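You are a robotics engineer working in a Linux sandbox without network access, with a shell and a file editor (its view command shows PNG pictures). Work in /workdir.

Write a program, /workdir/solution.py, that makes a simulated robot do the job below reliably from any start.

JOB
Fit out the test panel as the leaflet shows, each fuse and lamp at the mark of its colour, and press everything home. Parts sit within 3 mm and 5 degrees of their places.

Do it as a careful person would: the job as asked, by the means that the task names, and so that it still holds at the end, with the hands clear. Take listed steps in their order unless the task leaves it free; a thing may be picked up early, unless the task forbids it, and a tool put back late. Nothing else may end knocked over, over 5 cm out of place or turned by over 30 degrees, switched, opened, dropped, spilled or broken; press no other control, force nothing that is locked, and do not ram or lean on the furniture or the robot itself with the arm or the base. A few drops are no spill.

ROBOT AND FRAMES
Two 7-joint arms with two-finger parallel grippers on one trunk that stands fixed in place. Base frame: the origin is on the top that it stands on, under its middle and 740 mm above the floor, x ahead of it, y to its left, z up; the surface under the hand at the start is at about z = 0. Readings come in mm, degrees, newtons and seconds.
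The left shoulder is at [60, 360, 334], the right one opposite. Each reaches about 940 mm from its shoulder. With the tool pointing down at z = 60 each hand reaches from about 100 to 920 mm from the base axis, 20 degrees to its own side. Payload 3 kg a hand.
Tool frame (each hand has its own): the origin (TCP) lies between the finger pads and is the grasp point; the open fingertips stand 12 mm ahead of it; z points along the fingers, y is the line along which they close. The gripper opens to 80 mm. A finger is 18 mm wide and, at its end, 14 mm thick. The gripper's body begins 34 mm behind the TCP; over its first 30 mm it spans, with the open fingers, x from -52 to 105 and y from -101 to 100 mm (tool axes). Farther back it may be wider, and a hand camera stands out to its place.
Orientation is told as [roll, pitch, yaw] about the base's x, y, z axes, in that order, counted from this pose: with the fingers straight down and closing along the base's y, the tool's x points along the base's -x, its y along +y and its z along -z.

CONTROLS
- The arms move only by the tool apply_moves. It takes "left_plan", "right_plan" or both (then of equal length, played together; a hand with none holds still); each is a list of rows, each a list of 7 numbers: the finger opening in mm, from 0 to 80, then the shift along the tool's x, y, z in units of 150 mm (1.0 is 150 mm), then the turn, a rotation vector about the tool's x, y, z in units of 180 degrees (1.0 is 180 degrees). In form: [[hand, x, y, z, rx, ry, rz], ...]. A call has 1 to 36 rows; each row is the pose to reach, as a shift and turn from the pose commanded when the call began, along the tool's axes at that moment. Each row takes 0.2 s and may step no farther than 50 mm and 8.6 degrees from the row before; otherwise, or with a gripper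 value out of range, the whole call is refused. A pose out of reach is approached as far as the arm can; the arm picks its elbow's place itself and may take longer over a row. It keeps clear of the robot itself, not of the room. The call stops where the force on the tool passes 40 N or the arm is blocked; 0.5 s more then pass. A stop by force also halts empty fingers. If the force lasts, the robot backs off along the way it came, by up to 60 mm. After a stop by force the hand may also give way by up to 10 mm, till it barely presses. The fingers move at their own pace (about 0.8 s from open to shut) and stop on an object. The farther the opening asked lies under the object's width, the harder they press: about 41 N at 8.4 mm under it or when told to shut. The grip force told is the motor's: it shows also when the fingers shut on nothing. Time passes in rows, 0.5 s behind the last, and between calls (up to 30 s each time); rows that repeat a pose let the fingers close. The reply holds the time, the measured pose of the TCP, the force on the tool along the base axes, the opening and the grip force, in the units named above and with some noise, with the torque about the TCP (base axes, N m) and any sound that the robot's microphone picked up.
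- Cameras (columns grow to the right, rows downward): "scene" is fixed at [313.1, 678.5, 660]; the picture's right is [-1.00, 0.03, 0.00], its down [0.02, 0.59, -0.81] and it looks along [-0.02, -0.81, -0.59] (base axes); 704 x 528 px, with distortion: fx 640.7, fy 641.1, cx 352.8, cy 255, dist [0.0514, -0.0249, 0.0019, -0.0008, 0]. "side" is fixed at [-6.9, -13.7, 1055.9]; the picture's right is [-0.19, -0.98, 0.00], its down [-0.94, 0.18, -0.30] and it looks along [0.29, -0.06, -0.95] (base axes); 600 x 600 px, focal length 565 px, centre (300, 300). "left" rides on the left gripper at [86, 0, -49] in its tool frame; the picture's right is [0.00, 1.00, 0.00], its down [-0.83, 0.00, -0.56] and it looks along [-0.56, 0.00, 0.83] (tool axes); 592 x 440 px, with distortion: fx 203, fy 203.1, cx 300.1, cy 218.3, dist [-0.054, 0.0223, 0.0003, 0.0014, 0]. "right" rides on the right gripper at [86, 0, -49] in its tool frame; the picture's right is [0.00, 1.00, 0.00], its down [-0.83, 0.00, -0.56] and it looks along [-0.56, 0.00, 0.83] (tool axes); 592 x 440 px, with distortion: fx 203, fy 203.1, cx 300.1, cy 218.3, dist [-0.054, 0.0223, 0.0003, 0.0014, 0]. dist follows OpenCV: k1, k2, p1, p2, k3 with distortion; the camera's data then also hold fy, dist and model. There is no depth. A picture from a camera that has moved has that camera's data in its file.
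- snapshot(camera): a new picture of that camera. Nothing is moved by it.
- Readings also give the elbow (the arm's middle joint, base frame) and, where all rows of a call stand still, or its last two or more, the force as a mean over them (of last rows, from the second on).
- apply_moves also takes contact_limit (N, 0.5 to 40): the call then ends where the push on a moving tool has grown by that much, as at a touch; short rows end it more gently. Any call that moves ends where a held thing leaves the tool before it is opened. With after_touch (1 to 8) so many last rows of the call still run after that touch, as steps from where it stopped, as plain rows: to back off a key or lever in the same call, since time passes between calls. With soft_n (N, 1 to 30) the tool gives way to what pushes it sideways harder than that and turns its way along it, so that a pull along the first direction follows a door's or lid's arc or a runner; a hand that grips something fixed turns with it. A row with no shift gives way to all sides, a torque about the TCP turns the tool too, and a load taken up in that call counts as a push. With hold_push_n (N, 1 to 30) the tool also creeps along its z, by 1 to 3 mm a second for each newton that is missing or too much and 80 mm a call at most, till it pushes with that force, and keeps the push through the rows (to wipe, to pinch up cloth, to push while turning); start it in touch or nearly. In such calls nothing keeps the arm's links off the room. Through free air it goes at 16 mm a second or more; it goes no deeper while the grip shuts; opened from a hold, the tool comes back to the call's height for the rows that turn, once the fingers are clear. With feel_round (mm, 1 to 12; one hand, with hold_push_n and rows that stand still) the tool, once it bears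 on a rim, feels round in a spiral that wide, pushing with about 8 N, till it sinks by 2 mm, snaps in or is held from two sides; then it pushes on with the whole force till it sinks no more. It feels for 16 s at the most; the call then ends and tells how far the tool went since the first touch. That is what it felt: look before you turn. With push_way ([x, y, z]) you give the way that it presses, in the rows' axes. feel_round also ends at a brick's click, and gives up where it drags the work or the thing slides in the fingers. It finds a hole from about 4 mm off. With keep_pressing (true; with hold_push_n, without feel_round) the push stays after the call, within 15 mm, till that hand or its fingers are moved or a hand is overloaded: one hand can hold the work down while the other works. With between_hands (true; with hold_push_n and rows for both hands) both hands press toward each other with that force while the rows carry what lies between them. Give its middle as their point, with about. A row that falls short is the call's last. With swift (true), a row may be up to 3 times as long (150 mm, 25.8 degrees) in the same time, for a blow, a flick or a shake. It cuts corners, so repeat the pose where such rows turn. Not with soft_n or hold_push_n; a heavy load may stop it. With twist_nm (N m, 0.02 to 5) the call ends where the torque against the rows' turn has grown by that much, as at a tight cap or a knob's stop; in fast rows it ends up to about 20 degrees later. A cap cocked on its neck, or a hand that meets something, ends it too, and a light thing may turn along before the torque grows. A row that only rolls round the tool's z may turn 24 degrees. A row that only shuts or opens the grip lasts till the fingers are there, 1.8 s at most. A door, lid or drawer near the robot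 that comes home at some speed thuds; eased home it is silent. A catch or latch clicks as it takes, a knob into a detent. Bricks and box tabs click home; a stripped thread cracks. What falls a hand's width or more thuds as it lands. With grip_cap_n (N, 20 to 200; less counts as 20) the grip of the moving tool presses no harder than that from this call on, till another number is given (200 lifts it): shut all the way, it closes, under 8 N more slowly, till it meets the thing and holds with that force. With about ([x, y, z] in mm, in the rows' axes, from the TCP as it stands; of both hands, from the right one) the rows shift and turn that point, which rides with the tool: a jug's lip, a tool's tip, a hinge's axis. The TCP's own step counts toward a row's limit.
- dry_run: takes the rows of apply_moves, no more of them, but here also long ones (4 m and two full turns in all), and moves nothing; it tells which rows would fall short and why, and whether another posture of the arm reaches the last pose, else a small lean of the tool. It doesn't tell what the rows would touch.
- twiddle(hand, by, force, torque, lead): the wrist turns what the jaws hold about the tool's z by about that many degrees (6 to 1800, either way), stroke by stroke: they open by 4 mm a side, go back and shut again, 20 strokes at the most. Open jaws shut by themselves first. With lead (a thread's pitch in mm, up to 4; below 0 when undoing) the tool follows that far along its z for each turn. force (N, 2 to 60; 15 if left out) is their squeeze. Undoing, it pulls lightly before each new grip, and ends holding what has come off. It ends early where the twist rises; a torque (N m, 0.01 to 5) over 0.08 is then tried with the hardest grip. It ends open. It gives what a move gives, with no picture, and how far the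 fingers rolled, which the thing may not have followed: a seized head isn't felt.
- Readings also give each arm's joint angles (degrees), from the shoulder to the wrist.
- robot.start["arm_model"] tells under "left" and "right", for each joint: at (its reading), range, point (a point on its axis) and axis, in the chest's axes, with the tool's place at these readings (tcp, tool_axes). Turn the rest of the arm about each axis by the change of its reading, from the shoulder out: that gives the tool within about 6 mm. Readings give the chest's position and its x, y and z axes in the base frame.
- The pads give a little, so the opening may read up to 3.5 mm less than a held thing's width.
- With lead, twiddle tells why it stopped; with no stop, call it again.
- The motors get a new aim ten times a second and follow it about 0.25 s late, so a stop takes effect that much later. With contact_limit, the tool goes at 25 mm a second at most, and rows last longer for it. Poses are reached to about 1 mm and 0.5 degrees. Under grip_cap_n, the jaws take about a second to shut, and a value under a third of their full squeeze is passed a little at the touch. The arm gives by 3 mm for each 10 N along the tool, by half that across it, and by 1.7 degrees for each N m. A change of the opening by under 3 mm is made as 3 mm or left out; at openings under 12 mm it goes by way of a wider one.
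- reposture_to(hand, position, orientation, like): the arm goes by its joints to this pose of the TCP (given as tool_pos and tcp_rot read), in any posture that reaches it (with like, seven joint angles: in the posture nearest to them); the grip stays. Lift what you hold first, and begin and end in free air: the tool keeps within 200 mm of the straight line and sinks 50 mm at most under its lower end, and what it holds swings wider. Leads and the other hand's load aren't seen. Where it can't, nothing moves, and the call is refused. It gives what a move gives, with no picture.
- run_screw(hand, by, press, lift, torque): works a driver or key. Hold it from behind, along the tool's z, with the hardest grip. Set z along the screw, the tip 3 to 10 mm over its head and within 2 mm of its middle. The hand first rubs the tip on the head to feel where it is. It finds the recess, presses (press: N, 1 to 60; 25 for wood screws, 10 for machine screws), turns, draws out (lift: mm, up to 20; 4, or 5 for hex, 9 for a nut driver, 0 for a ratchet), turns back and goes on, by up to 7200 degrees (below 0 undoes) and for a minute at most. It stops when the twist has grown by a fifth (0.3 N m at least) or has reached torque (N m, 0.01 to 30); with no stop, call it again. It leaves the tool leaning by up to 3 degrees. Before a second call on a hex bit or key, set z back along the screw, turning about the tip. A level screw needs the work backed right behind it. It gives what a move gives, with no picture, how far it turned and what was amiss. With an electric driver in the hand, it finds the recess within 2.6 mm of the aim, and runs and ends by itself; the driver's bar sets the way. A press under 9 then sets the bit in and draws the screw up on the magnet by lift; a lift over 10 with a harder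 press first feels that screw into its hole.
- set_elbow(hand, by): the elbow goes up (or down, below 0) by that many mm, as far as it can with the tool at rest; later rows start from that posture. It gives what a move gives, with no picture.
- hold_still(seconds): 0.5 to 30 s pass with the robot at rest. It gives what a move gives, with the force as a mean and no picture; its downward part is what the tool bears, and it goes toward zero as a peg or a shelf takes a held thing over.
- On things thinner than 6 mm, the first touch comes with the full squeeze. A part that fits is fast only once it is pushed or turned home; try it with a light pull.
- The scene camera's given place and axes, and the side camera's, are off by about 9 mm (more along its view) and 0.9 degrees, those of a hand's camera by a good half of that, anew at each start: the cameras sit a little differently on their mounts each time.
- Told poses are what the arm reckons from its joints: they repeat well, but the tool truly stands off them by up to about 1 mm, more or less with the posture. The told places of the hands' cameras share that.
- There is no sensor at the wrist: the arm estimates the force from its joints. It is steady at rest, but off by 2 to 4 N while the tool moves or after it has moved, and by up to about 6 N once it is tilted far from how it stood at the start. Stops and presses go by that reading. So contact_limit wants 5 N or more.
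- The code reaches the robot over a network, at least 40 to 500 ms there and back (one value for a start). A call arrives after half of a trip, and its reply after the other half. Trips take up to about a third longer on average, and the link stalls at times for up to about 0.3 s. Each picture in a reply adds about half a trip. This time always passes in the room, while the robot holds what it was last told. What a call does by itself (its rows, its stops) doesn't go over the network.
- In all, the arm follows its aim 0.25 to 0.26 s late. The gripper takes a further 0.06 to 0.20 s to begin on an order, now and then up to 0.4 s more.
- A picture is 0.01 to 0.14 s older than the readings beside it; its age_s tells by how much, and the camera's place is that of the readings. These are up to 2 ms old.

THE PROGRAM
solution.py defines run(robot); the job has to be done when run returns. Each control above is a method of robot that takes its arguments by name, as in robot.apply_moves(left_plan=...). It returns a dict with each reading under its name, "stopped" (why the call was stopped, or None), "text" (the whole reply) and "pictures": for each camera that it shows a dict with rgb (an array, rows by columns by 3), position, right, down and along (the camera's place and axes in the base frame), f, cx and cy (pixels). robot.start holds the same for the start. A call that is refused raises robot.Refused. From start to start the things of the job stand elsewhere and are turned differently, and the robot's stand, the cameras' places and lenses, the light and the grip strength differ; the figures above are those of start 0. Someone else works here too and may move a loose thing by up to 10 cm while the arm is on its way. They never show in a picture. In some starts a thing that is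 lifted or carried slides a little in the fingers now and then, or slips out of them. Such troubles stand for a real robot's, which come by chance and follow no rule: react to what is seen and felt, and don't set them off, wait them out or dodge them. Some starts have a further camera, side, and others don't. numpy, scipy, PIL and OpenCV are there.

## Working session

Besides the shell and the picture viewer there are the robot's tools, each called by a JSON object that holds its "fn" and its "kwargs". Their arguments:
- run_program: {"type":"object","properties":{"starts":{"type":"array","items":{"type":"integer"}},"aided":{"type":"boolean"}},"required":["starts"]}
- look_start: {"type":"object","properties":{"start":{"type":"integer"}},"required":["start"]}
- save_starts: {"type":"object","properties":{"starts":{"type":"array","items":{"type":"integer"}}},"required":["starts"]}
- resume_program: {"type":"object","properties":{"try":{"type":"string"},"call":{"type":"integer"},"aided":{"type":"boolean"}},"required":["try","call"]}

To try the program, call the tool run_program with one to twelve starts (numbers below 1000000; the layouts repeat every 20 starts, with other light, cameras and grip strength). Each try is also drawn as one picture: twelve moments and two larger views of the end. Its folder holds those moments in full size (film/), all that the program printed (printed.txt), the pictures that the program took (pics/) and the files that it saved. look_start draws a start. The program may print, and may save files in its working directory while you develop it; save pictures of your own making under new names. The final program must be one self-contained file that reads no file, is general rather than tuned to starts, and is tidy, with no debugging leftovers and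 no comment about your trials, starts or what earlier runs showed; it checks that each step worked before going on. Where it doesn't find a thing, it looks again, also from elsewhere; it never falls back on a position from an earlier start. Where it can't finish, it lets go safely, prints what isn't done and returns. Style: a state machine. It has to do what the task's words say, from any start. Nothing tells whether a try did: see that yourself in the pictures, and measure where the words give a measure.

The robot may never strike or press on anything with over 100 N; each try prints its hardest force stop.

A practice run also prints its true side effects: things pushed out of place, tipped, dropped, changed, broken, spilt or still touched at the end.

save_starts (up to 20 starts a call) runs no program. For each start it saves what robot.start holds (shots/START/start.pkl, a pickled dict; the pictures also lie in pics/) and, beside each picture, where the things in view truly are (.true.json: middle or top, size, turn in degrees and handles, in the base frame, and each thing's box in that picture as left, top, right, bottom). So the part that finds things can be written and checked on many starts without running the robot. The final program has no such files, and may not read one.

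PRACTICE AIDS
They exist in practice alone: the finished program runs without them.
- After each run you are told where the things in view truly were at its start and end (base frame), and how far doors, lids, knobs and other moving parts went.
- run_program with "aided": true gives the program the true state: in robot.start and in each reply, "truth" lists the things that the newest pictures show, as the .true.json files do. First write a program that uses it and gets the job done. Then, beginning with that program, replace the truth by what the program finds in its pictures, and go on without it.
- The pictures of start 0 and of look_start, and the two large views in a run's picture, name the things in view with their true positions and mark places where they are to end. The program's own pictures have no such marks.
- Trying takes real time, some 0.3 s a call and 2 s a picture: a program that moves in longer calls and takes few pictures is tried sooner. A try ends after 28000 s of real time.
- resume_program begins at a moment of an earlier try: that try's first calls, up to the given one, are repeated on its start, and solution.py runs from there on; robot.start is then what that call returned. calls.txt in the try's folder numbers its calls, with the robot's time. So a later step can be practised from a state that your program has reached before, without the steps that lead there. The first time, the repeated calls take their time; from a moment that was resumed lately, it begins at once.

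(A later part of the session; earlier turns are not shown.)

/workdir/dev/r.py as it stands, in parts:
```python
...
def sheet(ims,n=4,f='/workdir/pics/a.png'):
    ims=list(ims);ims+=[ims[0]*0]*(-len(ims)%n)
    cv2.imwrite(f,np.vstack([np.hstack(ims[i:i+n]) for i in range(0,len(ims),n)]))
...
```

{"fn": "run_program", "kwargs": {"starts": [84,85,86,87,88,89,90,91,92,93]}}

```text
start 84: the program ran to its end; ended at 608 s after 396 calls; force stops 0; side effects: none; picture: runs/039_start84/film.png
truly, at the start (base frame, mm): big can capacitor middle [325.0, -355.0, 47.0], turned -90.0 degrees; small can capacitor middle [325.0, -435.0, 41.0], turned -90.0 degrees; red fuse middle [280.0, 159.0, 24.0], turned -90.0 degrees; yellow fuse middle [280.0, 94.0, 24.0], turned -90.0 degrees; blue fuse middle [280.0, 224.0, 24.0], turned -90.0 degrees; porcelain fuse cover middle [400.0, 225.0, 33.0], turned -90.0 degrees; porcelain fuse cover middle [400.0, 160.0, 33.0], turned -90.0 degrees; porcelain fuse cover middle [400.0, 95.0, 33.0], turned -90.0 degrees; red pilot lamp middle [205.0, 95.0, 31.0], turned -90.0 degrees; yellow pilot lamp middle [205.0, 225.0, 31.0], turned -90.0 degrees; blue pilot lamp middle [205.0, 160.0, 31.0], turned -90.0 degrees; mushroom knob middle [410.0, -395.0, 25.0], turned -90.0 degrees; plug-in relay middle [235.0, -355.0, 40.0], turned -90.0 degrees; plug-in relay middle [235.0, -435.0, 40.0], turned -90.0 degrees; test panel leaflet middle [601.0, -110.0, 133.0], turned -90.0 degrees; panel parts board middle [325.0, -120.0, 13.0], turned -90.0 degrees
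truly, at the end (base frame, mm): big can capacitor middle [338.0, -178.0, 71.0], turned -90.0 degrees; small can capacitor middle [338.0, -242.0, 65.0], turned -90.0 degrees; red fuse middle [241.0, 2.0, 56.0], turned -90.0 degrees; yellow fuse middle [241.0, -56.0, 56.0], turned -90.0 degrees; blue fuse middle [241.0, -114.0, 56.0], turned -90.0 degrees; porcelain fuse cover middle [240.0, -56.0, 57.0], turned -90.0 degrees; porcelain fuse cover middle [240.0, -114.0, 57.0], turned -90.0 degrees; porcelain fuse cover middle [240.0, 2.0, 57.0], turned -90.0 degrees; red pilot lamp middle [338.0, 2.0, 56.0], turned -89.0 degrees; yellow pilot lamp middle [338.0, -56.0, 56.0], turned -89.0 degrees; blue pilot lamp middle [338.0, -114.0, 56.0], turned -90.0 degrees; mushroom knob middle [278.0, -210.0, 59.0], turned -91.0 degrees; plug-in relay middle [218.0, -242.0, 65.0], turned -90.0 degrees; plug-in relay middle [218.0, -178.0, 65.0], turned -90.0 degrees; towel middle [123.0, 600.0, 20.0], its own corners [[53.0, 643.0, 1.0], [10.0, 548.0, 16.0], [268.0, 559.0, 1.0], [219.0, 689.0, 1.0]], 28% lying open; test panel middle [280.0, -120.0, 36.0], turned -90.0 degrees
All parts are fitted and pressed home.

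start 85: the program ran to its end; ended at 556 s after 380 calls; force stops 0; side effects: none; picture: runs/039_start85/film.png
truly, at the start (base frame, mm): big can capacitor middle [325.0, -355.0, 47.0], turned -90.0 degrees; small can capacitor middle [325.0, -435.0, 41.0], turned -90.0 degrees; red fuse middle [280.0, 159.0, 24.0], turned -90.0 degrees; yellow fuse middle [280.0, 94.0, 24.0], turned -90.0 degrees; blue fuse middle [280.0, 224.0, 24.0], turned -90.0 degrees; porcelain fuse cover middle [400.0, 225.0, 33.0], turned -90.0 degrees; porcelain fuse cover middle [400.0, 160.0, 33.0], turned -90.0 degrees; porcelain fuse cover middle [400.0, 95.0, 33.0], turned -90.0 degrees; red pilot lamp middle [205.0, 95.0, 31.0], turned -90.0 degrees; yellow pilot lamp middle [205.0, 225.0, 31.0], turned -90.0 degrees; blue pilot lamp middle [205.0, 160.0, 31.0], turned -90.0 degrees; mushroom knob middle [410.0, -395.0, 25.0], turned -90.0 degrees; plug-in relay middle [235.0, -355.0, 40.0], turned -90.0 degrees; plug-in relay middle [235.0, -435.0, 40.0], turned -90.0 degrees; test panel leaflet middle [596.0, -121.0, 133.0], turned -89.0 degrees; panel parts board middle [325.0, -120.0, 13.0], turned -90.0 degrees
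truly, at the end (base frame, mm): big can capacitor middle [338.0, -179.0, 71.0], turned -90.0 degrees; small can capacitor middle [338.0, -242.0, 65.0], turned -90.0 degrees; red fuse middle [241.0, 2.0, 56.0], turned -90.0 degrees; yellow fuse middle [241.0, -56.0, 56.0], turned -90.0 degrees; blue fuse middle [241.0, -114.0, 56.0], turned -90.0 degrees; porcelain fuse cover middle [240.0, -56.0, 57.0], turned -90.0 degrees; porcelain fuse cover middle [240.0, -114.0, 57.0], turned -90.0 degrees; porcelain fuse cover middle [240.0, 2.0, 57.0], turned -90.0 degrees; red pilot lamp middle [338.0, 2.0, 56.0], turned -90.0 degrees; yellow pilot lamp middle [338.0, -56.0, 56.0], turned -90.0 degrees; blue pilot lamp middle [338.0, -114.0, 56.0], turned -90.0 degrees; mushroom knob middle [278.0, -210.0, 59.0], turned -90.0 degrees; plug-in relay middle [218.0, -242.0, 65.0], turned -90.0 degrees; plug-in relay middle [218.0, -178.0, 65.0], turned -90.0 degrees; towel middle [123.0, 600.0, 20.0], its own corners [[53.0, 642.0, 1.0], [11.0, 548.0, 16.0], [268.0, 559.0, 1.0], [219.0, 688.0, 1.0]], 28% lying open; test panel middle [280.0, -120.0, 36.0], turned -90.0 degrees
All parts are fitted and pressed home.

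start 86: the program ran to its end; ended at 586 s after 403 calls; force stops 0; side effects: none; picture: runs/039_start86/film.png
truly, at the start (base frame, mm): big can capacitor middle [325.0, -355.0, 47.0], turned -90.0 degrees; small can capacitor middle [325.0, -435.0, 41.0], turned -90.0 degrees; red fuse middle [280.0, 159.0, 24.0], turned -90.0 degrees; yellow fuse middle [280.0, 94.0, 24.0], turned -90.0 degrees; blue fuse middle [280.0, 224.0, 24.0], turned -90.0 degrees; porcelain fuse cover middle [400.0, 225.0, 33.0], turned -90.0 degrees; porcelain fuse cover middle [400.0, 160.0, 33.0], turned -90.0 degrees; porcelain fuse cover middle [400.0, 95.0, 33.0], turned -90.0 degrees; red pilot lamp middle [205.0, 95.0, 31.0], turned -90.0 degrees; yellow pilot lamp middle [205.0, 225.0, 31.0], turned -90.0 degrees; blue pilot lamp middle [205.0, 160.0, 31.0], turned -90.0 degrees; mushroom knob middle [410.0, -395.0, 25.0], turned -90.0 degrees; plug-in relay middle [235.0, -355.0, 40.0], turned -90.0 degrees; plug-in relay middle [235.0, -435.0, 40.0], turned -90.0 degrees; test panel leaflet middle [601.0, -144.0, 133.0], turned -89.0 degrees; panel parts board middle [325.0, -120.0, 13.0], turned -90.0 degrees
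truly, at the end (base frame, mm): big can capacitor middle [338.0, -179.0, 71.0], turned -90.0 degrees; small can capacitor middle [338.0, -242.0, 65.0], turned -90.0 degrees; red fuse middle [241.0, 2.0, 56.0], turned -90.0 degrees; yellow fuse middle [241.0, -56.0, 56.0], turned -90.0 degrees; blue fuse middle [241.0, -114.0, 56.0], turned -90.0 degrees; porcelain fuse cover middle [240.0, -56.0, 57.0], turned -90.0 degrees; porcelain fuse cover middle [240.0, -114.0, 57.0], turned -90.0 degrees; porcelain fuse cover middle [240.0, 2.0, 57.0], turned -90.0 degrees; red pilot lamp middle [338.0, 2.0, 56.0], turned -89.0 degrees; yellow pilot lamp middle [338.0, -56.0, 56.0], turned -91.0 degrees; blue pilot lamp middle [338.0, -114.0, 56.0], turned -91.0 degrees; mushroom knob middle [278.0, -210.0, 59.0], turned -90.0 degrees; plug-in relay middle [218.0, -242.0, 65.0], turned -90.0 degrees; plug-in relay middle [219.0, -178.0, 65.0], turned -90.0 degrees; towel middle [123.0, 600.0, 20.0], its own corners [[53.0, 642.0, 1.0], [11.0, 548.0, 16.0], [268.0, 559.0, 1.0], [219.0, 688.0, 1.0]], 28% lying open; test panel middle [280.0, -120.0, 36.0], turned -90.0 degrees
All parts are fitted and pressed home.

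start 87: the program ran to its end; ended at 794 s after 504 calls; force stops 0; side effects: none; picture: runs/039_start87/film.png
truly, at the start (base frame, mm): big can capacitor middle [325.0, -355.0, 47.0], turned -90.0 degrees; small can capacitor middle [325.0, -435.0, 41.0], turned -90.0 degrees; red fuse middle [280.0, 159.0, 24.0], turned -90.0 degrees; yellow fuse middle [280.0, 94.0, 24.0], turned -90.0 degrees; blue fuse middle [280.0, 224.0, 24.0], turned -90.0 degrees; porcelain fuse cover middle [400.0, 225.0, 33.0], turned -90.0 degrees; porcelain fuse cover middle [400.0, 160.0, 33.0], turned -90.0 degrees; porcelain fuse cover middle [400.0, 95.0, 33.0], turned -90.0 degrees; red pilot lamp middle [205.0, 95.0, 31.0], turned -90.0 degrees; yellow pilot lamp middle [205.0, 225.0, 31.0], turned -90.0 degrees; blue pilot lamp middle [205.0, 160.0, 31.0], turned -90.0 degrees; mushroom knob middle [410.0, -395.0, 25.0], turned -90.0 degrees; plug-in relay middle [235.0, -355.0, 40.0], turned -90.0 degrees; plug-in relay middle [235.0, -435.0, 40.0], turned -90.0 degrees; test panel leaflet middle [595.0, -120.0, 133.0], turned -90.0 degrees
truly, at the end (base frame, mm): big can capacitor middle [338.0, -178.0, 71.0], turned -90.0 degrees; small can capacitor middle [338.0, -242.0, 65.0], turned -90.0 degrees; red fuse middle [241.0, 2.0, 56.0], turned -90.0 degrees; yellow fuse middle [241.0, -56.0, 56.0], turned -90.0 degrees; blue fuse middle [241.0, -114.0, 56.0], turned -90.0 degrees; porcelain fuse cover middle [240.0, -56.0, 57.0], turned -90.0 degrees; porcelain fuse cover middle [240.0, -114.0, 57.0], turned -90.0 degrees; porcelain fuse cover middle [241.0, 2.0, 57.0], turned -90.0 degrees; red pilot lamp middle [339.0, 2.0, 56.0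], turned -91.0 degrees; yellow pilot lamp middle [338.0, -56.0, 56.0], turned -90.0 degrees; blue pilot lamp middle [338.0, -114.0, 56.0], turned -91.0 degrees; mushroom knob middle [278.0, -210.0, 59.0], turned -90.0 degrees; plug-in relay middle [218.0, -242.0, 65.0], turned -90.0 degrees; plug-in relay middle [218.0, -178.0, 65.0], turned -90.0 degrees; towel middle [123.0, 600.0, 20.0], its own corners [[53.0, 643.0, 1.0], [10.0, 548.0, 16.0], [268.0, 559.0, 1.0], [219.0, 689.0, 1.0]], 28% lying open; test panel middle [280.0, -120.0, 36.0], turned -90.0 degrees
All parts are fitted and pressed home.

start 88: the program ran to its end; ended at 568 s after 395 calls; force stops 0; side effects: none; picture: runs/039_start88/film.png
truly, at the start (base frame, mm): big can capacitor middle [325.0, -355.0, 47.0], turned -90.0 degrees; small can capacitor middle [325.0, -435.0, 41.0], turned -90.0 degrees; red fuse middle [280.0, 159.0, 24.0], turned -90.0 degrees; yellow fuse middle [280.0, 94.0, 24.0], turned -90.0 degrees; blue fuse middle [280.0, 224.0, 24.0], turned -90.0 degrees; porcelain fuse cover middle [400.0, 225.0, 33.0], turned -90.0 degrees; porcelain fuse cover middle [400.0, 160.0, 33.0], turned -90.0 degrees; porcelain fuse cover middle [400.0, 95.0, 33.0], turned -90.0 degrees; red pilot lamp middle [205.0, 95.0, 31.0], turned -90.0 degrees; yellow pilot lamp middle [205.0, 225.0, 31.0], turned -90.0 degrees; blue pilot lamp middle [205.0, 160.0, 31.0], turned -90.0 degrees; mushroom knob middle [410.0, -395.0, 25.0], turned -90.0 degrees; plug-in relay middle [235.0, -355.0, 40.0], turned -90.0 degrees; plug-in relay middle [235.0, -435.0, 40.0], turned -90.0 degrees; test panel leaflet middle [595.0, -120.0, 133.0], turned -90.0 degrees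; panel parts board middle [325.0, -120.0, 13.0], turned -90.0 degrees
truly, at the end (base frame, mm): big can capacitor middle [338.0, -178.0, 71.0], turned -90.0 degrees; small can capacitor middle [338.0, -242.0, 65.0], turned -90.0 degrees; red fuse middle [241.0, 2.0, 56.0], turned -90.0 degrees; yellow fuse middle [241.0, -56.0, 56.0], turned -90.0 degrees; blue fuse middle [241.0, -114.0, 56.0], turned -90.0 degrees; porcelain fuse cover middle [240.0, 2.0, 57.0], turned -90.0 degrees; porcelain fuse cover middle [240.0, -114.0, 57.0], turned -90.0 degrees; porcelain fuse cover middle [240.0, -56.0, 57.0], turned -90.0 degrees; red pilot lamp middle [338.0, 2.0, 56.0], turned -90.0 degrees; yellow pilot lamp middle [338.0, -56.0, 56.0], turned -91.0 degrees; blue pilot lamp middle [338.0, -114.0, 56.0], turned -90.0 degrees; mushroom knob middle [278.0, -210.0, 59.0], turned -90.0 degrees; plug-in relay middle [218.0, -242.0, 65.0], turned -90.0 degrees; plug-in relay middle [218.0, -178.0, 65.0], turned -90.0 degrees; towel middle [123.0, 600.0, 20.0], its own corners [[53.0, 643.0, 1.0], [10.0, 548.0, 16.0], [268.0, 559.0, 1.0], [219.0, 689.0, 1.0]], 28% lying open; test panel middle [280.0, -120.0, 36.0], turned -90.0 degrees
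All parts are fitted and pressed home.

start 89: the program ran to its end; ended at 651 s after 427 calls; force stops 0; side effects: none; picture: runs/039_start89/film.png
truly, at the start (base frame, mm): big can capacitor middle [325.0, -355.0, 47.0], turned -90.0 degrees; small can capacitor middle [325.0, -435.0, 41.0], turned -90.0 degrees; red fuse middle [280.0, 159.0, 24.0], turned -90.0 degrees; yellow fuse middle [280.0, 94.0, 24.0], turned -90.0 degrees; blue fuse middle [280.0, 224.0, 24.0], turned -90.0 degrees; porcelain fuse cover middle [400.0, 225.0, 33.0], turned -90.0 degrees; porcelain fuse cover middle [400.0, 160.0, 33.0], turned -90.0 degrees; porcelain fuse cover middle [400.0, 95.0, 33.0], turned -90.0 degrees; red pilot lamp middle [205.0, 95.0, 31.0], turned -90.0 degrees; yellow pilot lamp middle [205.0, 225.0, 31.0], turned -90.0 degrees; blue pilot lamp middle [205.0, 160.0, 31.0], turned -90.0 degrees; mushroom knob middle [410.0, -395.0, 25.0], turned -90.0 degrees; plug-in relay middle [235.0, -355.0, 40.0], turned -90.0 degrees; plug-in relay middle [235.0, -435.0, 40.0], turned -90.0 degrees; test panel leaflet middle [595.0, -120.0, 133.0], turned -90.0 degrees; panel parts board middle [325.0, -120.0, 13.0], turned -90.0 degrees
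truly, at the end (base frame, mm): big can capacitor middle [338.0, -178.0, 71.0], turned -90.0 degrees; small can capacitor middle [338.0, -242.0, 65.0], turned -90.0 degrees; red fuse middle [241.0, 2.0, 56.0], turned -90.0 degrees; yellow fuse middle [241.0, -56.0, 56.0], turned -90.0 degrees; blue fuse middle [241.0, -114.0, 56.0], turned -90.0 degrees; porcelain fuse cover middle [240.0, -56.0, 57.0], turned -90.0 degrees; porcelain fuse cover middle [240.0, -114.0, 57.0], turned -90.0 degrees; porcelain fuse cover middle [241.0, 2.0, 57.0], turned -90.0 degrees; red pilot lamp middle [339.0, 2.0, 56.0], turned -91.0 degrees; yellow pilot lamp middle [338.0, -56.0, 56.0], turned -89.0 degrees; blue pilot lamp middle [338.0, -114.0, 56.0], turned -90.0 degrees; mushroom knob middle [278.0, -210.0, 59.0], turned -91.0 degrees; plug-in relay middle [218.0, -242.0, 65.0], turned -90.0 degrees; plug-in relay middle [218.0, -178.0, 65.0], turned -90.0 degrees; towel middle [123.0, 600.0, 20.0], its own corners [[53.0, 643.0, 1.0], [10.0, 548.0, 16.0], [268.0, 559.0, 1.0], [219.0, 689.0, 1.0]], 28% lying open; test panel middle [280.0, -120.0, 36.0], turned -90.0 degrees
All parts are fitted and pressed home.

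start 90: the program ran to its end; ended at 634 s after 391 calls; force stops 0; side effects: none; picture: runs/039_start90/film.png
truly, at the start (base frame, mm): big can capacitor middle [325.0, -355.0, 47.0], turned -90.0 degrees; small can capacitor middle [325.0, -435.0, 41.0], turned -90.0 degrees; red fuse middle [280.0, 159.0, 24.0], turned -90.0 degrees; yellow fuse middle [280.0, 94.0, 24.0], turned -90.0 degrees; blue fuse middle [280.0, 224.0, 24.0], turned -90.0 degrees; porcelain fuse cover middle [400.0, 225.0, 33.0], turned -90.0 degrees; porcelain fuse cover middle [400.0, 160.0, 33.0], turned -90.0 degrees; porcelain fuse cover middle [400.0, 95.0, 33.0], turned -90.0 degrees; red pilot lamp middle [205.0, 95.0, 31.0], turned -90.0 degrees; yellow pilot lamp middle [205.0, 225.0, 31.0], turned -90.0 degrees; blue pilot lamp middle [205.0, 160.0, 31.0], turned -90.0 degrees; mushroom knob middle [410.0, -395.0, 25.0], turned -90.0 degrees; plug-in relay middle [235.0, -355.0, 40.0], turned -90.0 degrees; plug-in relay middle [235.0, -435.0, 40.0], turned -90.0 degrees; test panel leaflet middle [595.0, -120.0, 133.0], turned -90.0 degrees
truly, at the end (base frame, mm): big can capacitor middle [338.0, -178.0, 71.0], turned -90.0 degrees; small can capacitor middle [338.0, -242.0, 65.0], turned -90.0 degrees; red fuse middle [241.0, 2.0, 56.0], turned -90.0 degrees; yellow fuse middle [241.0, -56.0, 56.0], turned -90.0 degrees; blue fuse middle [241.0, -114.0, 56.0], turned -90.0 degrees; porcelain fuse cover middle [240.0, 2.0, 57.0], turned -90.0 degrees; porcelain fuse cover middle [240.0, -114.0, 57.0], turned -90.0 degrees; porcelain fuse cover middle [240.0, -56.0, 57.0], turned -90.0 degrees; red pilot lamp middle [338.0, 2.0, 56.0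], turned -90.0 degrees; yellow pilot lamp middle [338.0, -56.0, 56.0], turned -89.0 degrees; blue pilot lamp middle [338.0, -114.0, 56.0], turned -90.0 degrees; mushroom knob middle [278.0, -210.0, 59.0], turned -90.0 degrees; plug-in relay middle [218.0, -242.0, 65.0], turned -90.0 degrees; plug-in relay middle [218.0, -178.0, 65.0], turned -90.0 degrees; towel middle [123.0, 600.0, 20.0], its own corners [[53.0, 643.0, 1.0], [10.0, 548.0, 16.0], [268.0, 559.0, 1.0], [219.0, 689.0, 1.0]], 28% lying open; test panel middle [280.0, -120.0, 36.0], turned -90.0 degrees
All parts are fitted and pressed home.

start 91: the program ran to its end; ended at 592 s after 380 calls; force stops 0; side effects: none; picture: runs/039_start91/film.png
truly, at the start (base frame, mm): big can capacitor middle [325.0, -355.0, 47.0], turned -90.0 degrees; small can capacitor middle [325.0, -435.0, 41.0], turned -90.0 degrees; red fuse middle [280.0, 159.0, 24.0], turned -90.0 degrees; yellow fuse middle [280.0, 94.0, 24.0], turned -90.0 degrees; blue fuse middle [280.0, 224.0, 24.0], turned -90.0 degrees; porcelain fuse cover middle [400.0, 225.0, 33.0], turned -90.0 degrees; porcelain fuse cover middle [400.0, 160.0, 33.0], turned -90.0 degrees; porcelain fuse cover middle [400.0, 95.0, 33.0], turned -90.0 degrees; red pilot lamp middle [205.0, 95.0, 31.0], turned -90.0 degrees; yellow pilot lamp middle [205.0, 225.0, 31.0], turned -90.0 degrees; blue pilot lamp middle [205.0, 160.0, 31.0], turned -90.0 degrees; mushroom knob middle [410.0, -395.0, 25.0], turned -90.0 degrees; plug-in relay middle [235.0, -355.0, 40.0], turned -90.0 degrees; plug-in relay middle [235.0, -435.0, 40.0], turned -90.0 degrees; test panel leaflet middle [595.0, -120.0, 133.0], turned -90.0 degrees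; panel parts board middle [325.0, -120.0, 13.0], turned -90.0 degrees
truly, at the end (base frame, mm): big can capacitor middle [338.0, -178.0, 71.0], turned -90.0 degrees; small can capacitor middle [338.0, -242.0, 65.0], turned -90.0 degrees; red fuse middle [241.0, 2.0, 56.0], turned -90.0 degrees; yellow fuse middle [241.0, -56.0, 56.0], turned -90.0 degrees; blue fuse middle [241.0, -114.0, 56.0], turned -90.0 degrees; porcelain fuse cover middle [240.0, 2.0, 57.0], turned -90.0 degrees; porcelain fuse cover middle [240.0, -114.0, 57.0], turned -90.0 degrees; porcelain fuse cover middle [240.0, -56.0, 57.0], turned -90.0 degrees; red pilot lamp middle [338.0, 2.0, 56.0], turned -90.0 degrees; yellow pilot lamp middle [338.0, -56.0, 56.0], turned -90.0 degrees; blue pilot lamp middle [338.0, -114.0, 56.0], turned -90.0 degrees; mushroom knob middle [278.0, -210.0, 59.0], turned -90.0 degrees; plug-in relay middle [218.0, -242.0, 65.0], turned -90.0 degrees; plug-in relay middle [218.0, -178.0, 65.0], turned -90.0 degrees; test panel middle [280.0, -120.0, 36.0], turned -90.0 degrees; panel parts board middle [325.0, -120.0, 13.0], turned -90.0 degrees
All parts are fitted and pressed home.

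start 92: the program ran to its end; ended at 597 s after 389 calls; force stops 0; side effects: none; picture: runs/039_start92/film.png
truly, at the start (base frame, mm): big can capacitor middle [325.0, -355.0, 47.0], turned -90.0 degrees; small can capacitor middle [325.0, -435.0, 41.0], turned -90.0 degrees; red fuse middle [280.0, 159.0, 24.0], turned -90.0 degrees; yellow fuse middle [280.0, 94.0, 24.0], turned -90.0 degrees; blue fuse middle [280.0, 224.0, 24.0], turned -90.0 degrees; porcelain fuse cover middle [400.0, 225.0, 33.0], turned -90.0 degrees; porcelain fuse cover middle [400.0, 160.0, 33.0], turned -90.0 degrees; porcelain fuse cover middle [400.0, 95.0, 33.0], turned -90.0 degrees; red pilot lamp middle [205.0, 95.0, 31.0], turned -90.0 degrees; yellow pilot lamp middle [205.0, 225.0, 31.0], turned -90.0 degrees; blue pilot lamp middle [205.0, 160.0, 31.0], turned -90.0 degrees; mushroom knob middle [410.0, -395.0, 25.0], turned -90.0 degrees; plug-in relay middle [235.0, -355.0, 40.0], turned -90.0 degrees; plug-in relay middle [235.0, -435.0, 40.0], turned -90.0 degrees; test panel leaflet middle [595.0, -120.0, 133.0], turned -90.0 degrees; panel parts board middle [325.0, -120.0, 13.0], turned -90.0 degrees
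truly, at the end (base frame, mm): big can capacitor middle [338.0, -178.0, 71.0], turned -90.0 degrees; small can capacitor middle [338.0, -242.0, 65.0], turned -90.0 degrees; red fuse middle [241.0, 2.0, 56.0], turned -90.0 degrees; yellow fuse middle [240.0, -56.0, 56.0], turned -90.0 degrees; blue fuse middle [241.0, -114.0, 56.0], turned -90.0 degrees; porcelain fuse cover middle [240.0, 2.0, 57.0], turned -90.0 degrees; porcelain fuse cover middle [240.0, -114.0, 57.0], turned -90.0 degrees; porcelain fuse cover middle [240.0, -56.0, 57.0], turned -90.0 degrees; red pilot lamp middle [338.0, 2.0, 56.0], turned -89.0 degrees; yellow pilot lamp middle [338.0, -56.0, 56.0], turned -89.0 degrees; blue pilot lamp middle [338.0, -114.0, 56.0], turned -89.0 degrees; mushroom knob middle [278.0, -210.0, 59.0], turned -90.0 degrees; plug-in relay middle [218.0, -242.0, 65.0], turned -90.0 degrees; plug-in relay middle [218.0, -177.0, 65.0], turned -90.0 degrees; towel middle [123.0, 600.0, 20.0], its own corners [[53.0, 642.0, 1.0], [11.0, 548.0, 16.0], [268.0, 559.0, 1.0], [219.0, 688.0, 1.0]], 28% lying open; test panel middle [280.0, -120.0, 36.0], turned -90.0 degrees
All parts are fitted and pressed home.

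start 93: the program ran to its end; ended at 532 s after 380 calls; force stops 0; side effects: none; picture: runs/039_start93/film.png
truly, at the start (base frame, mm): big can capacitor middle [325.0, -355.0, 47.0], turned -90.0 degrees; small can capacitor middle [325.0, -435.0, 41.0], turned -90.0 degrees; red fuse middle [280.0, 159.0, 24.0], turned -90.0 degrees; yellow fuse middle [280.0, 94.0, 24.0], turned -90.0 degrees; blue fuse middle [280.0, 224.0, 24.0], turned -90.0 degrees; porcelain fuse cover middle [400.0, 225.0, 33.0], turned -90.0 degrees; porcelain fuse cover middle [400.0, 160.0, 33.0], turned -90.0 degrees; porcelain fuse cover middle [400.0, 95.0, 33.0], turned -90.0 degrees; red pilot lamp middle [205.0, 95.0, 31.0], turned -90.0 degrees; yellow pilot lamp middle [205.0, 225.0, 31.0], turned -90.0 degrees; blue pilot lamp middle [205.0, 160.0, 31.0], turned -90.0 degrees; mushroom knob middle [410.0, -395.0, 25.0], turned -90.0 degrees; plug-in relay middle [235.0, -355.0, 40.0], turned -90.0 degrees; plug-in relay middle [235.0, -435.0, 40.0], turned -90.0 degrees; test panel leaflet middle [595.0, -120.0, 133.0], turned -90.0 degrees; panel parts board middle [325.0, -120.0, 13.0], turned -90.0 degrees
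truly, at the end (base frame, mm): big can capacitor middle [338.0, -178.0, 71.0], turned -90.0 degrees; small can capacitor middle [338.0, -242.0, 65.0], turned -90.0 degrees; red fuse middle [241.0, 2.0, 56.0], turned -90.0 degrees; yellow fuse middle [241.0, -56.0, 56.0], turned -90.0 degrees; blue fuse middle [241.0, -114.0, 56.0], turned -90.0 degrees; porcelain fuse cover middle [240.0, -56.0, 57.0], turned -90.0 degrees; porcelain fuse cover middle [240.0, -114.0, 57.0], turned -90.0 degrees; porcelain fuse cover middle [240.0, 2.0, 57.0], turned -90.0 degrees; red pilot lamp middle [338.0, 2.0, 56.0], turned -90.0 degrees; yellow pilot lamp middle [338.0, -56.0, 56.0], turned -90.0 degrees; blue pilot lamp middle [338.0, -114.0, 56.0], turned -90.0 degrees; mushroom knob middle [278.0, -210.0, 59.0], turned -90.0 degrees; plug-in relay middle [219.0, -242.0, 65.0], turned -90.0 degrees; plug-in relay middle [219.0, -178.0, 65.0], turned -90.0 degrees; test panel middle [280.0, -120.0, 36.0], turned -90.0 degrees; panel parts board middle [325.0, -120.0, 13.0], turned -90.0 degrees
All parts are fitted and pressed home.
```

```bash
cd /workdir; python dev/trace.py 039_start{84,85,86,87,88,89,90,91,92,93} | sed 's/bF H3 yF H2 rF H1/[fuses]/; s/bL S3 yL S2 rL S1/[lamps]/; s/kn SH r2 P1 r1 P2/[rest]/'
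```

```text
84 [fuses] c2 H3 c1 H2 c3*1@195 ?*2@197 c3 H1 [lamps] smC RS bigC*1@333 ?*2@335 bigC RB*4@350 [rest]
85 [fuses] c2 H3 c1 H2 c3 H1 [lamps] smC RS bigC*1@321 ?*2@323 bigC*2@329 RB [rest]
86 [fuses] c2 H3 c1 H2 c3*1@195 ?*2@197 c3 H1 bL S3 yL S2 rL*1@279 ?*2@281 rL*1@285 ?*2@288 rL*2@294 S1 smC RS bigC*1@342 ?*2@345 bigC RB [rest]
87 [fuses] c2 H3 c1*1@167 ? c1 H2 ?*5@207 H1 [lamps] smC RS bigC*1@342 ?*2@344 bigC*2@350 RB kn SH r2 ?*1@407 smC*1@409 ?*2@411 r2*1@431 ?*6@433 smC*1@463 ?*2@467 smC*1@471 ?*11@475 P1 r1 P2
88 [fuses] c2 H3 c3 H2 c1 H1 [lamps] smC RS bigC*2@325 ?*2@330 bigC*1@335 ?*2@337 bigC*2@343 RB [rest]
89 bF H3 yF H2 rF*2@115 ?*11@119 H1 c2 H3 c1 H2 c3 H1 bL S3 yL S2 rL*1@308 ?*2@310 rL*2@315 S1 smC RS bigC*1@366 ?*2@368 bigC*2@375 RB [rest]
90 [fuses] c2 H3 c3 H2 c1 H1 [lamps] smC RS bigC*2@323 ?*2@328 bigC*1@334 ?*2@336 bigC*2@342 RB [rest]
91 [fuses] c2 H3 c3 H2 c1 H1 [lamps] smC RS bigC*1@321 ?*2@323 bigC*2@330 RB [rest]
92 bF H3 yF H2*5@099 rF H1 c2 H3 c3 H2 c1 H1 [lamps] smC RS bigC RB [rest]
93 [fuses] c2 H3 c1 H2 c3 H1 bL S3 yL*1@244 ?*2@246 yL*2@252 S2 rL S1 smC RS bigC RB [rest]
```

```bash
cd /workdir; python - <<'EOF'
import glob, os
from PIL import Image, ImageDraw
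rows = [(87, 167, 1, 2), (87, 398, 1, 10), (87, 433, 2, 6), (87, 480, 2, 6), (89, 115, 2, 6), (92, 99, 1, 6)]
tiles = []
for s, a, st, n in rows:
    tiles += [(s, f) for f in [f for f in sorted(glob.glob(f'runs/039_start{s}/pics/*.png')) if int(os.path.basename(f)[:3]) >= a][::st][:n]]
W, H = 296, 220
im = Image.new('RGB', (W * 6, H * ((len(tiles) + 5) // 6)))
for i, (s, f) in enumerate(tiles):
    t = Image.open(f).convert('RGB').resize((W, H))
    ImageDraw.Draw(t).text((4, 4), f'{s} ' + os.path.basename(f)[:-4], fill=(0, 255, 0))
    im.paste(t, (i % 6 * W, i // 6 * H))
im.save('dev/sheet.png')
EOF
cmp solution.py runs/039_start93/solution.py && echo same
```

```text
same
```

View /workdir/dev/sheet.png

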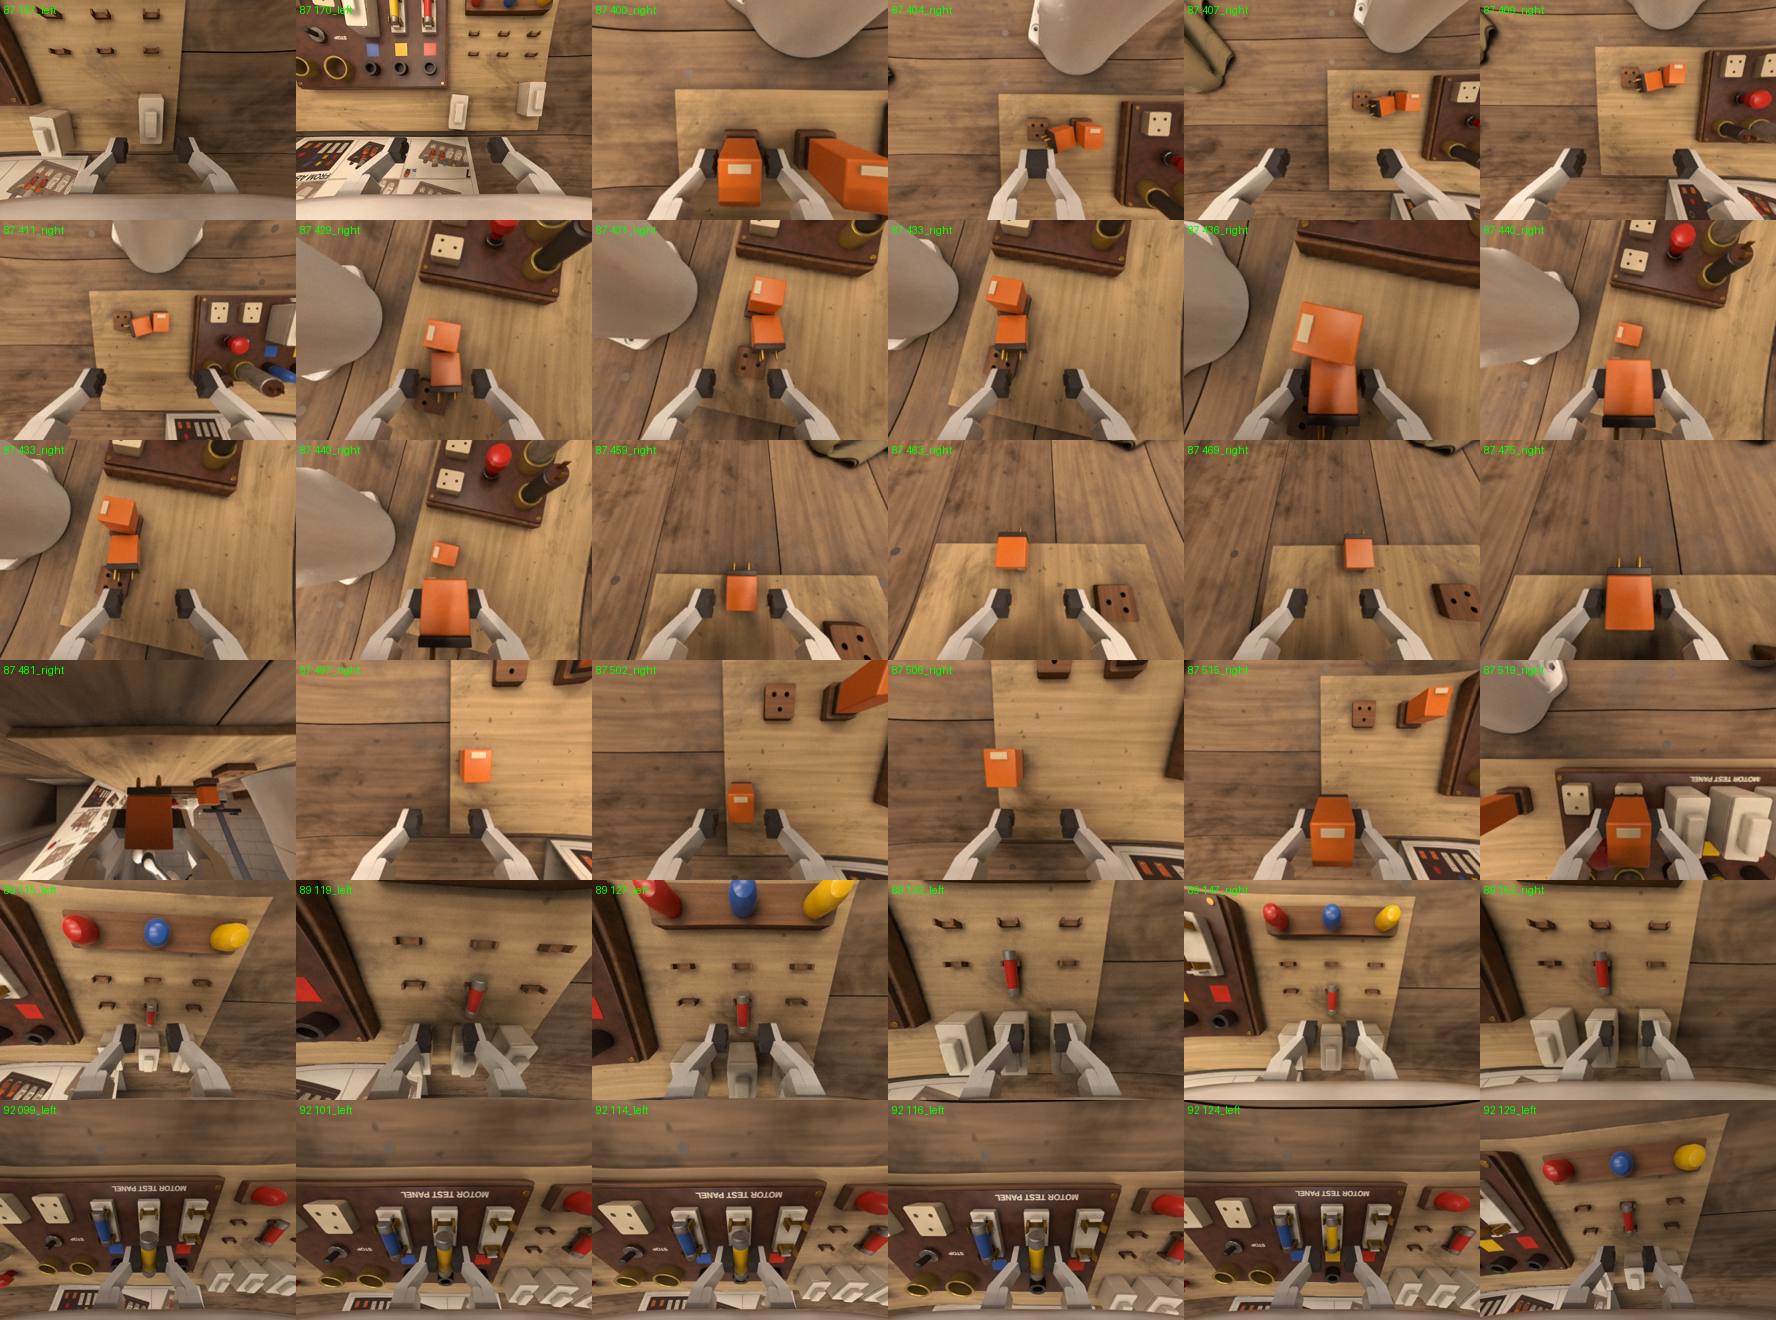

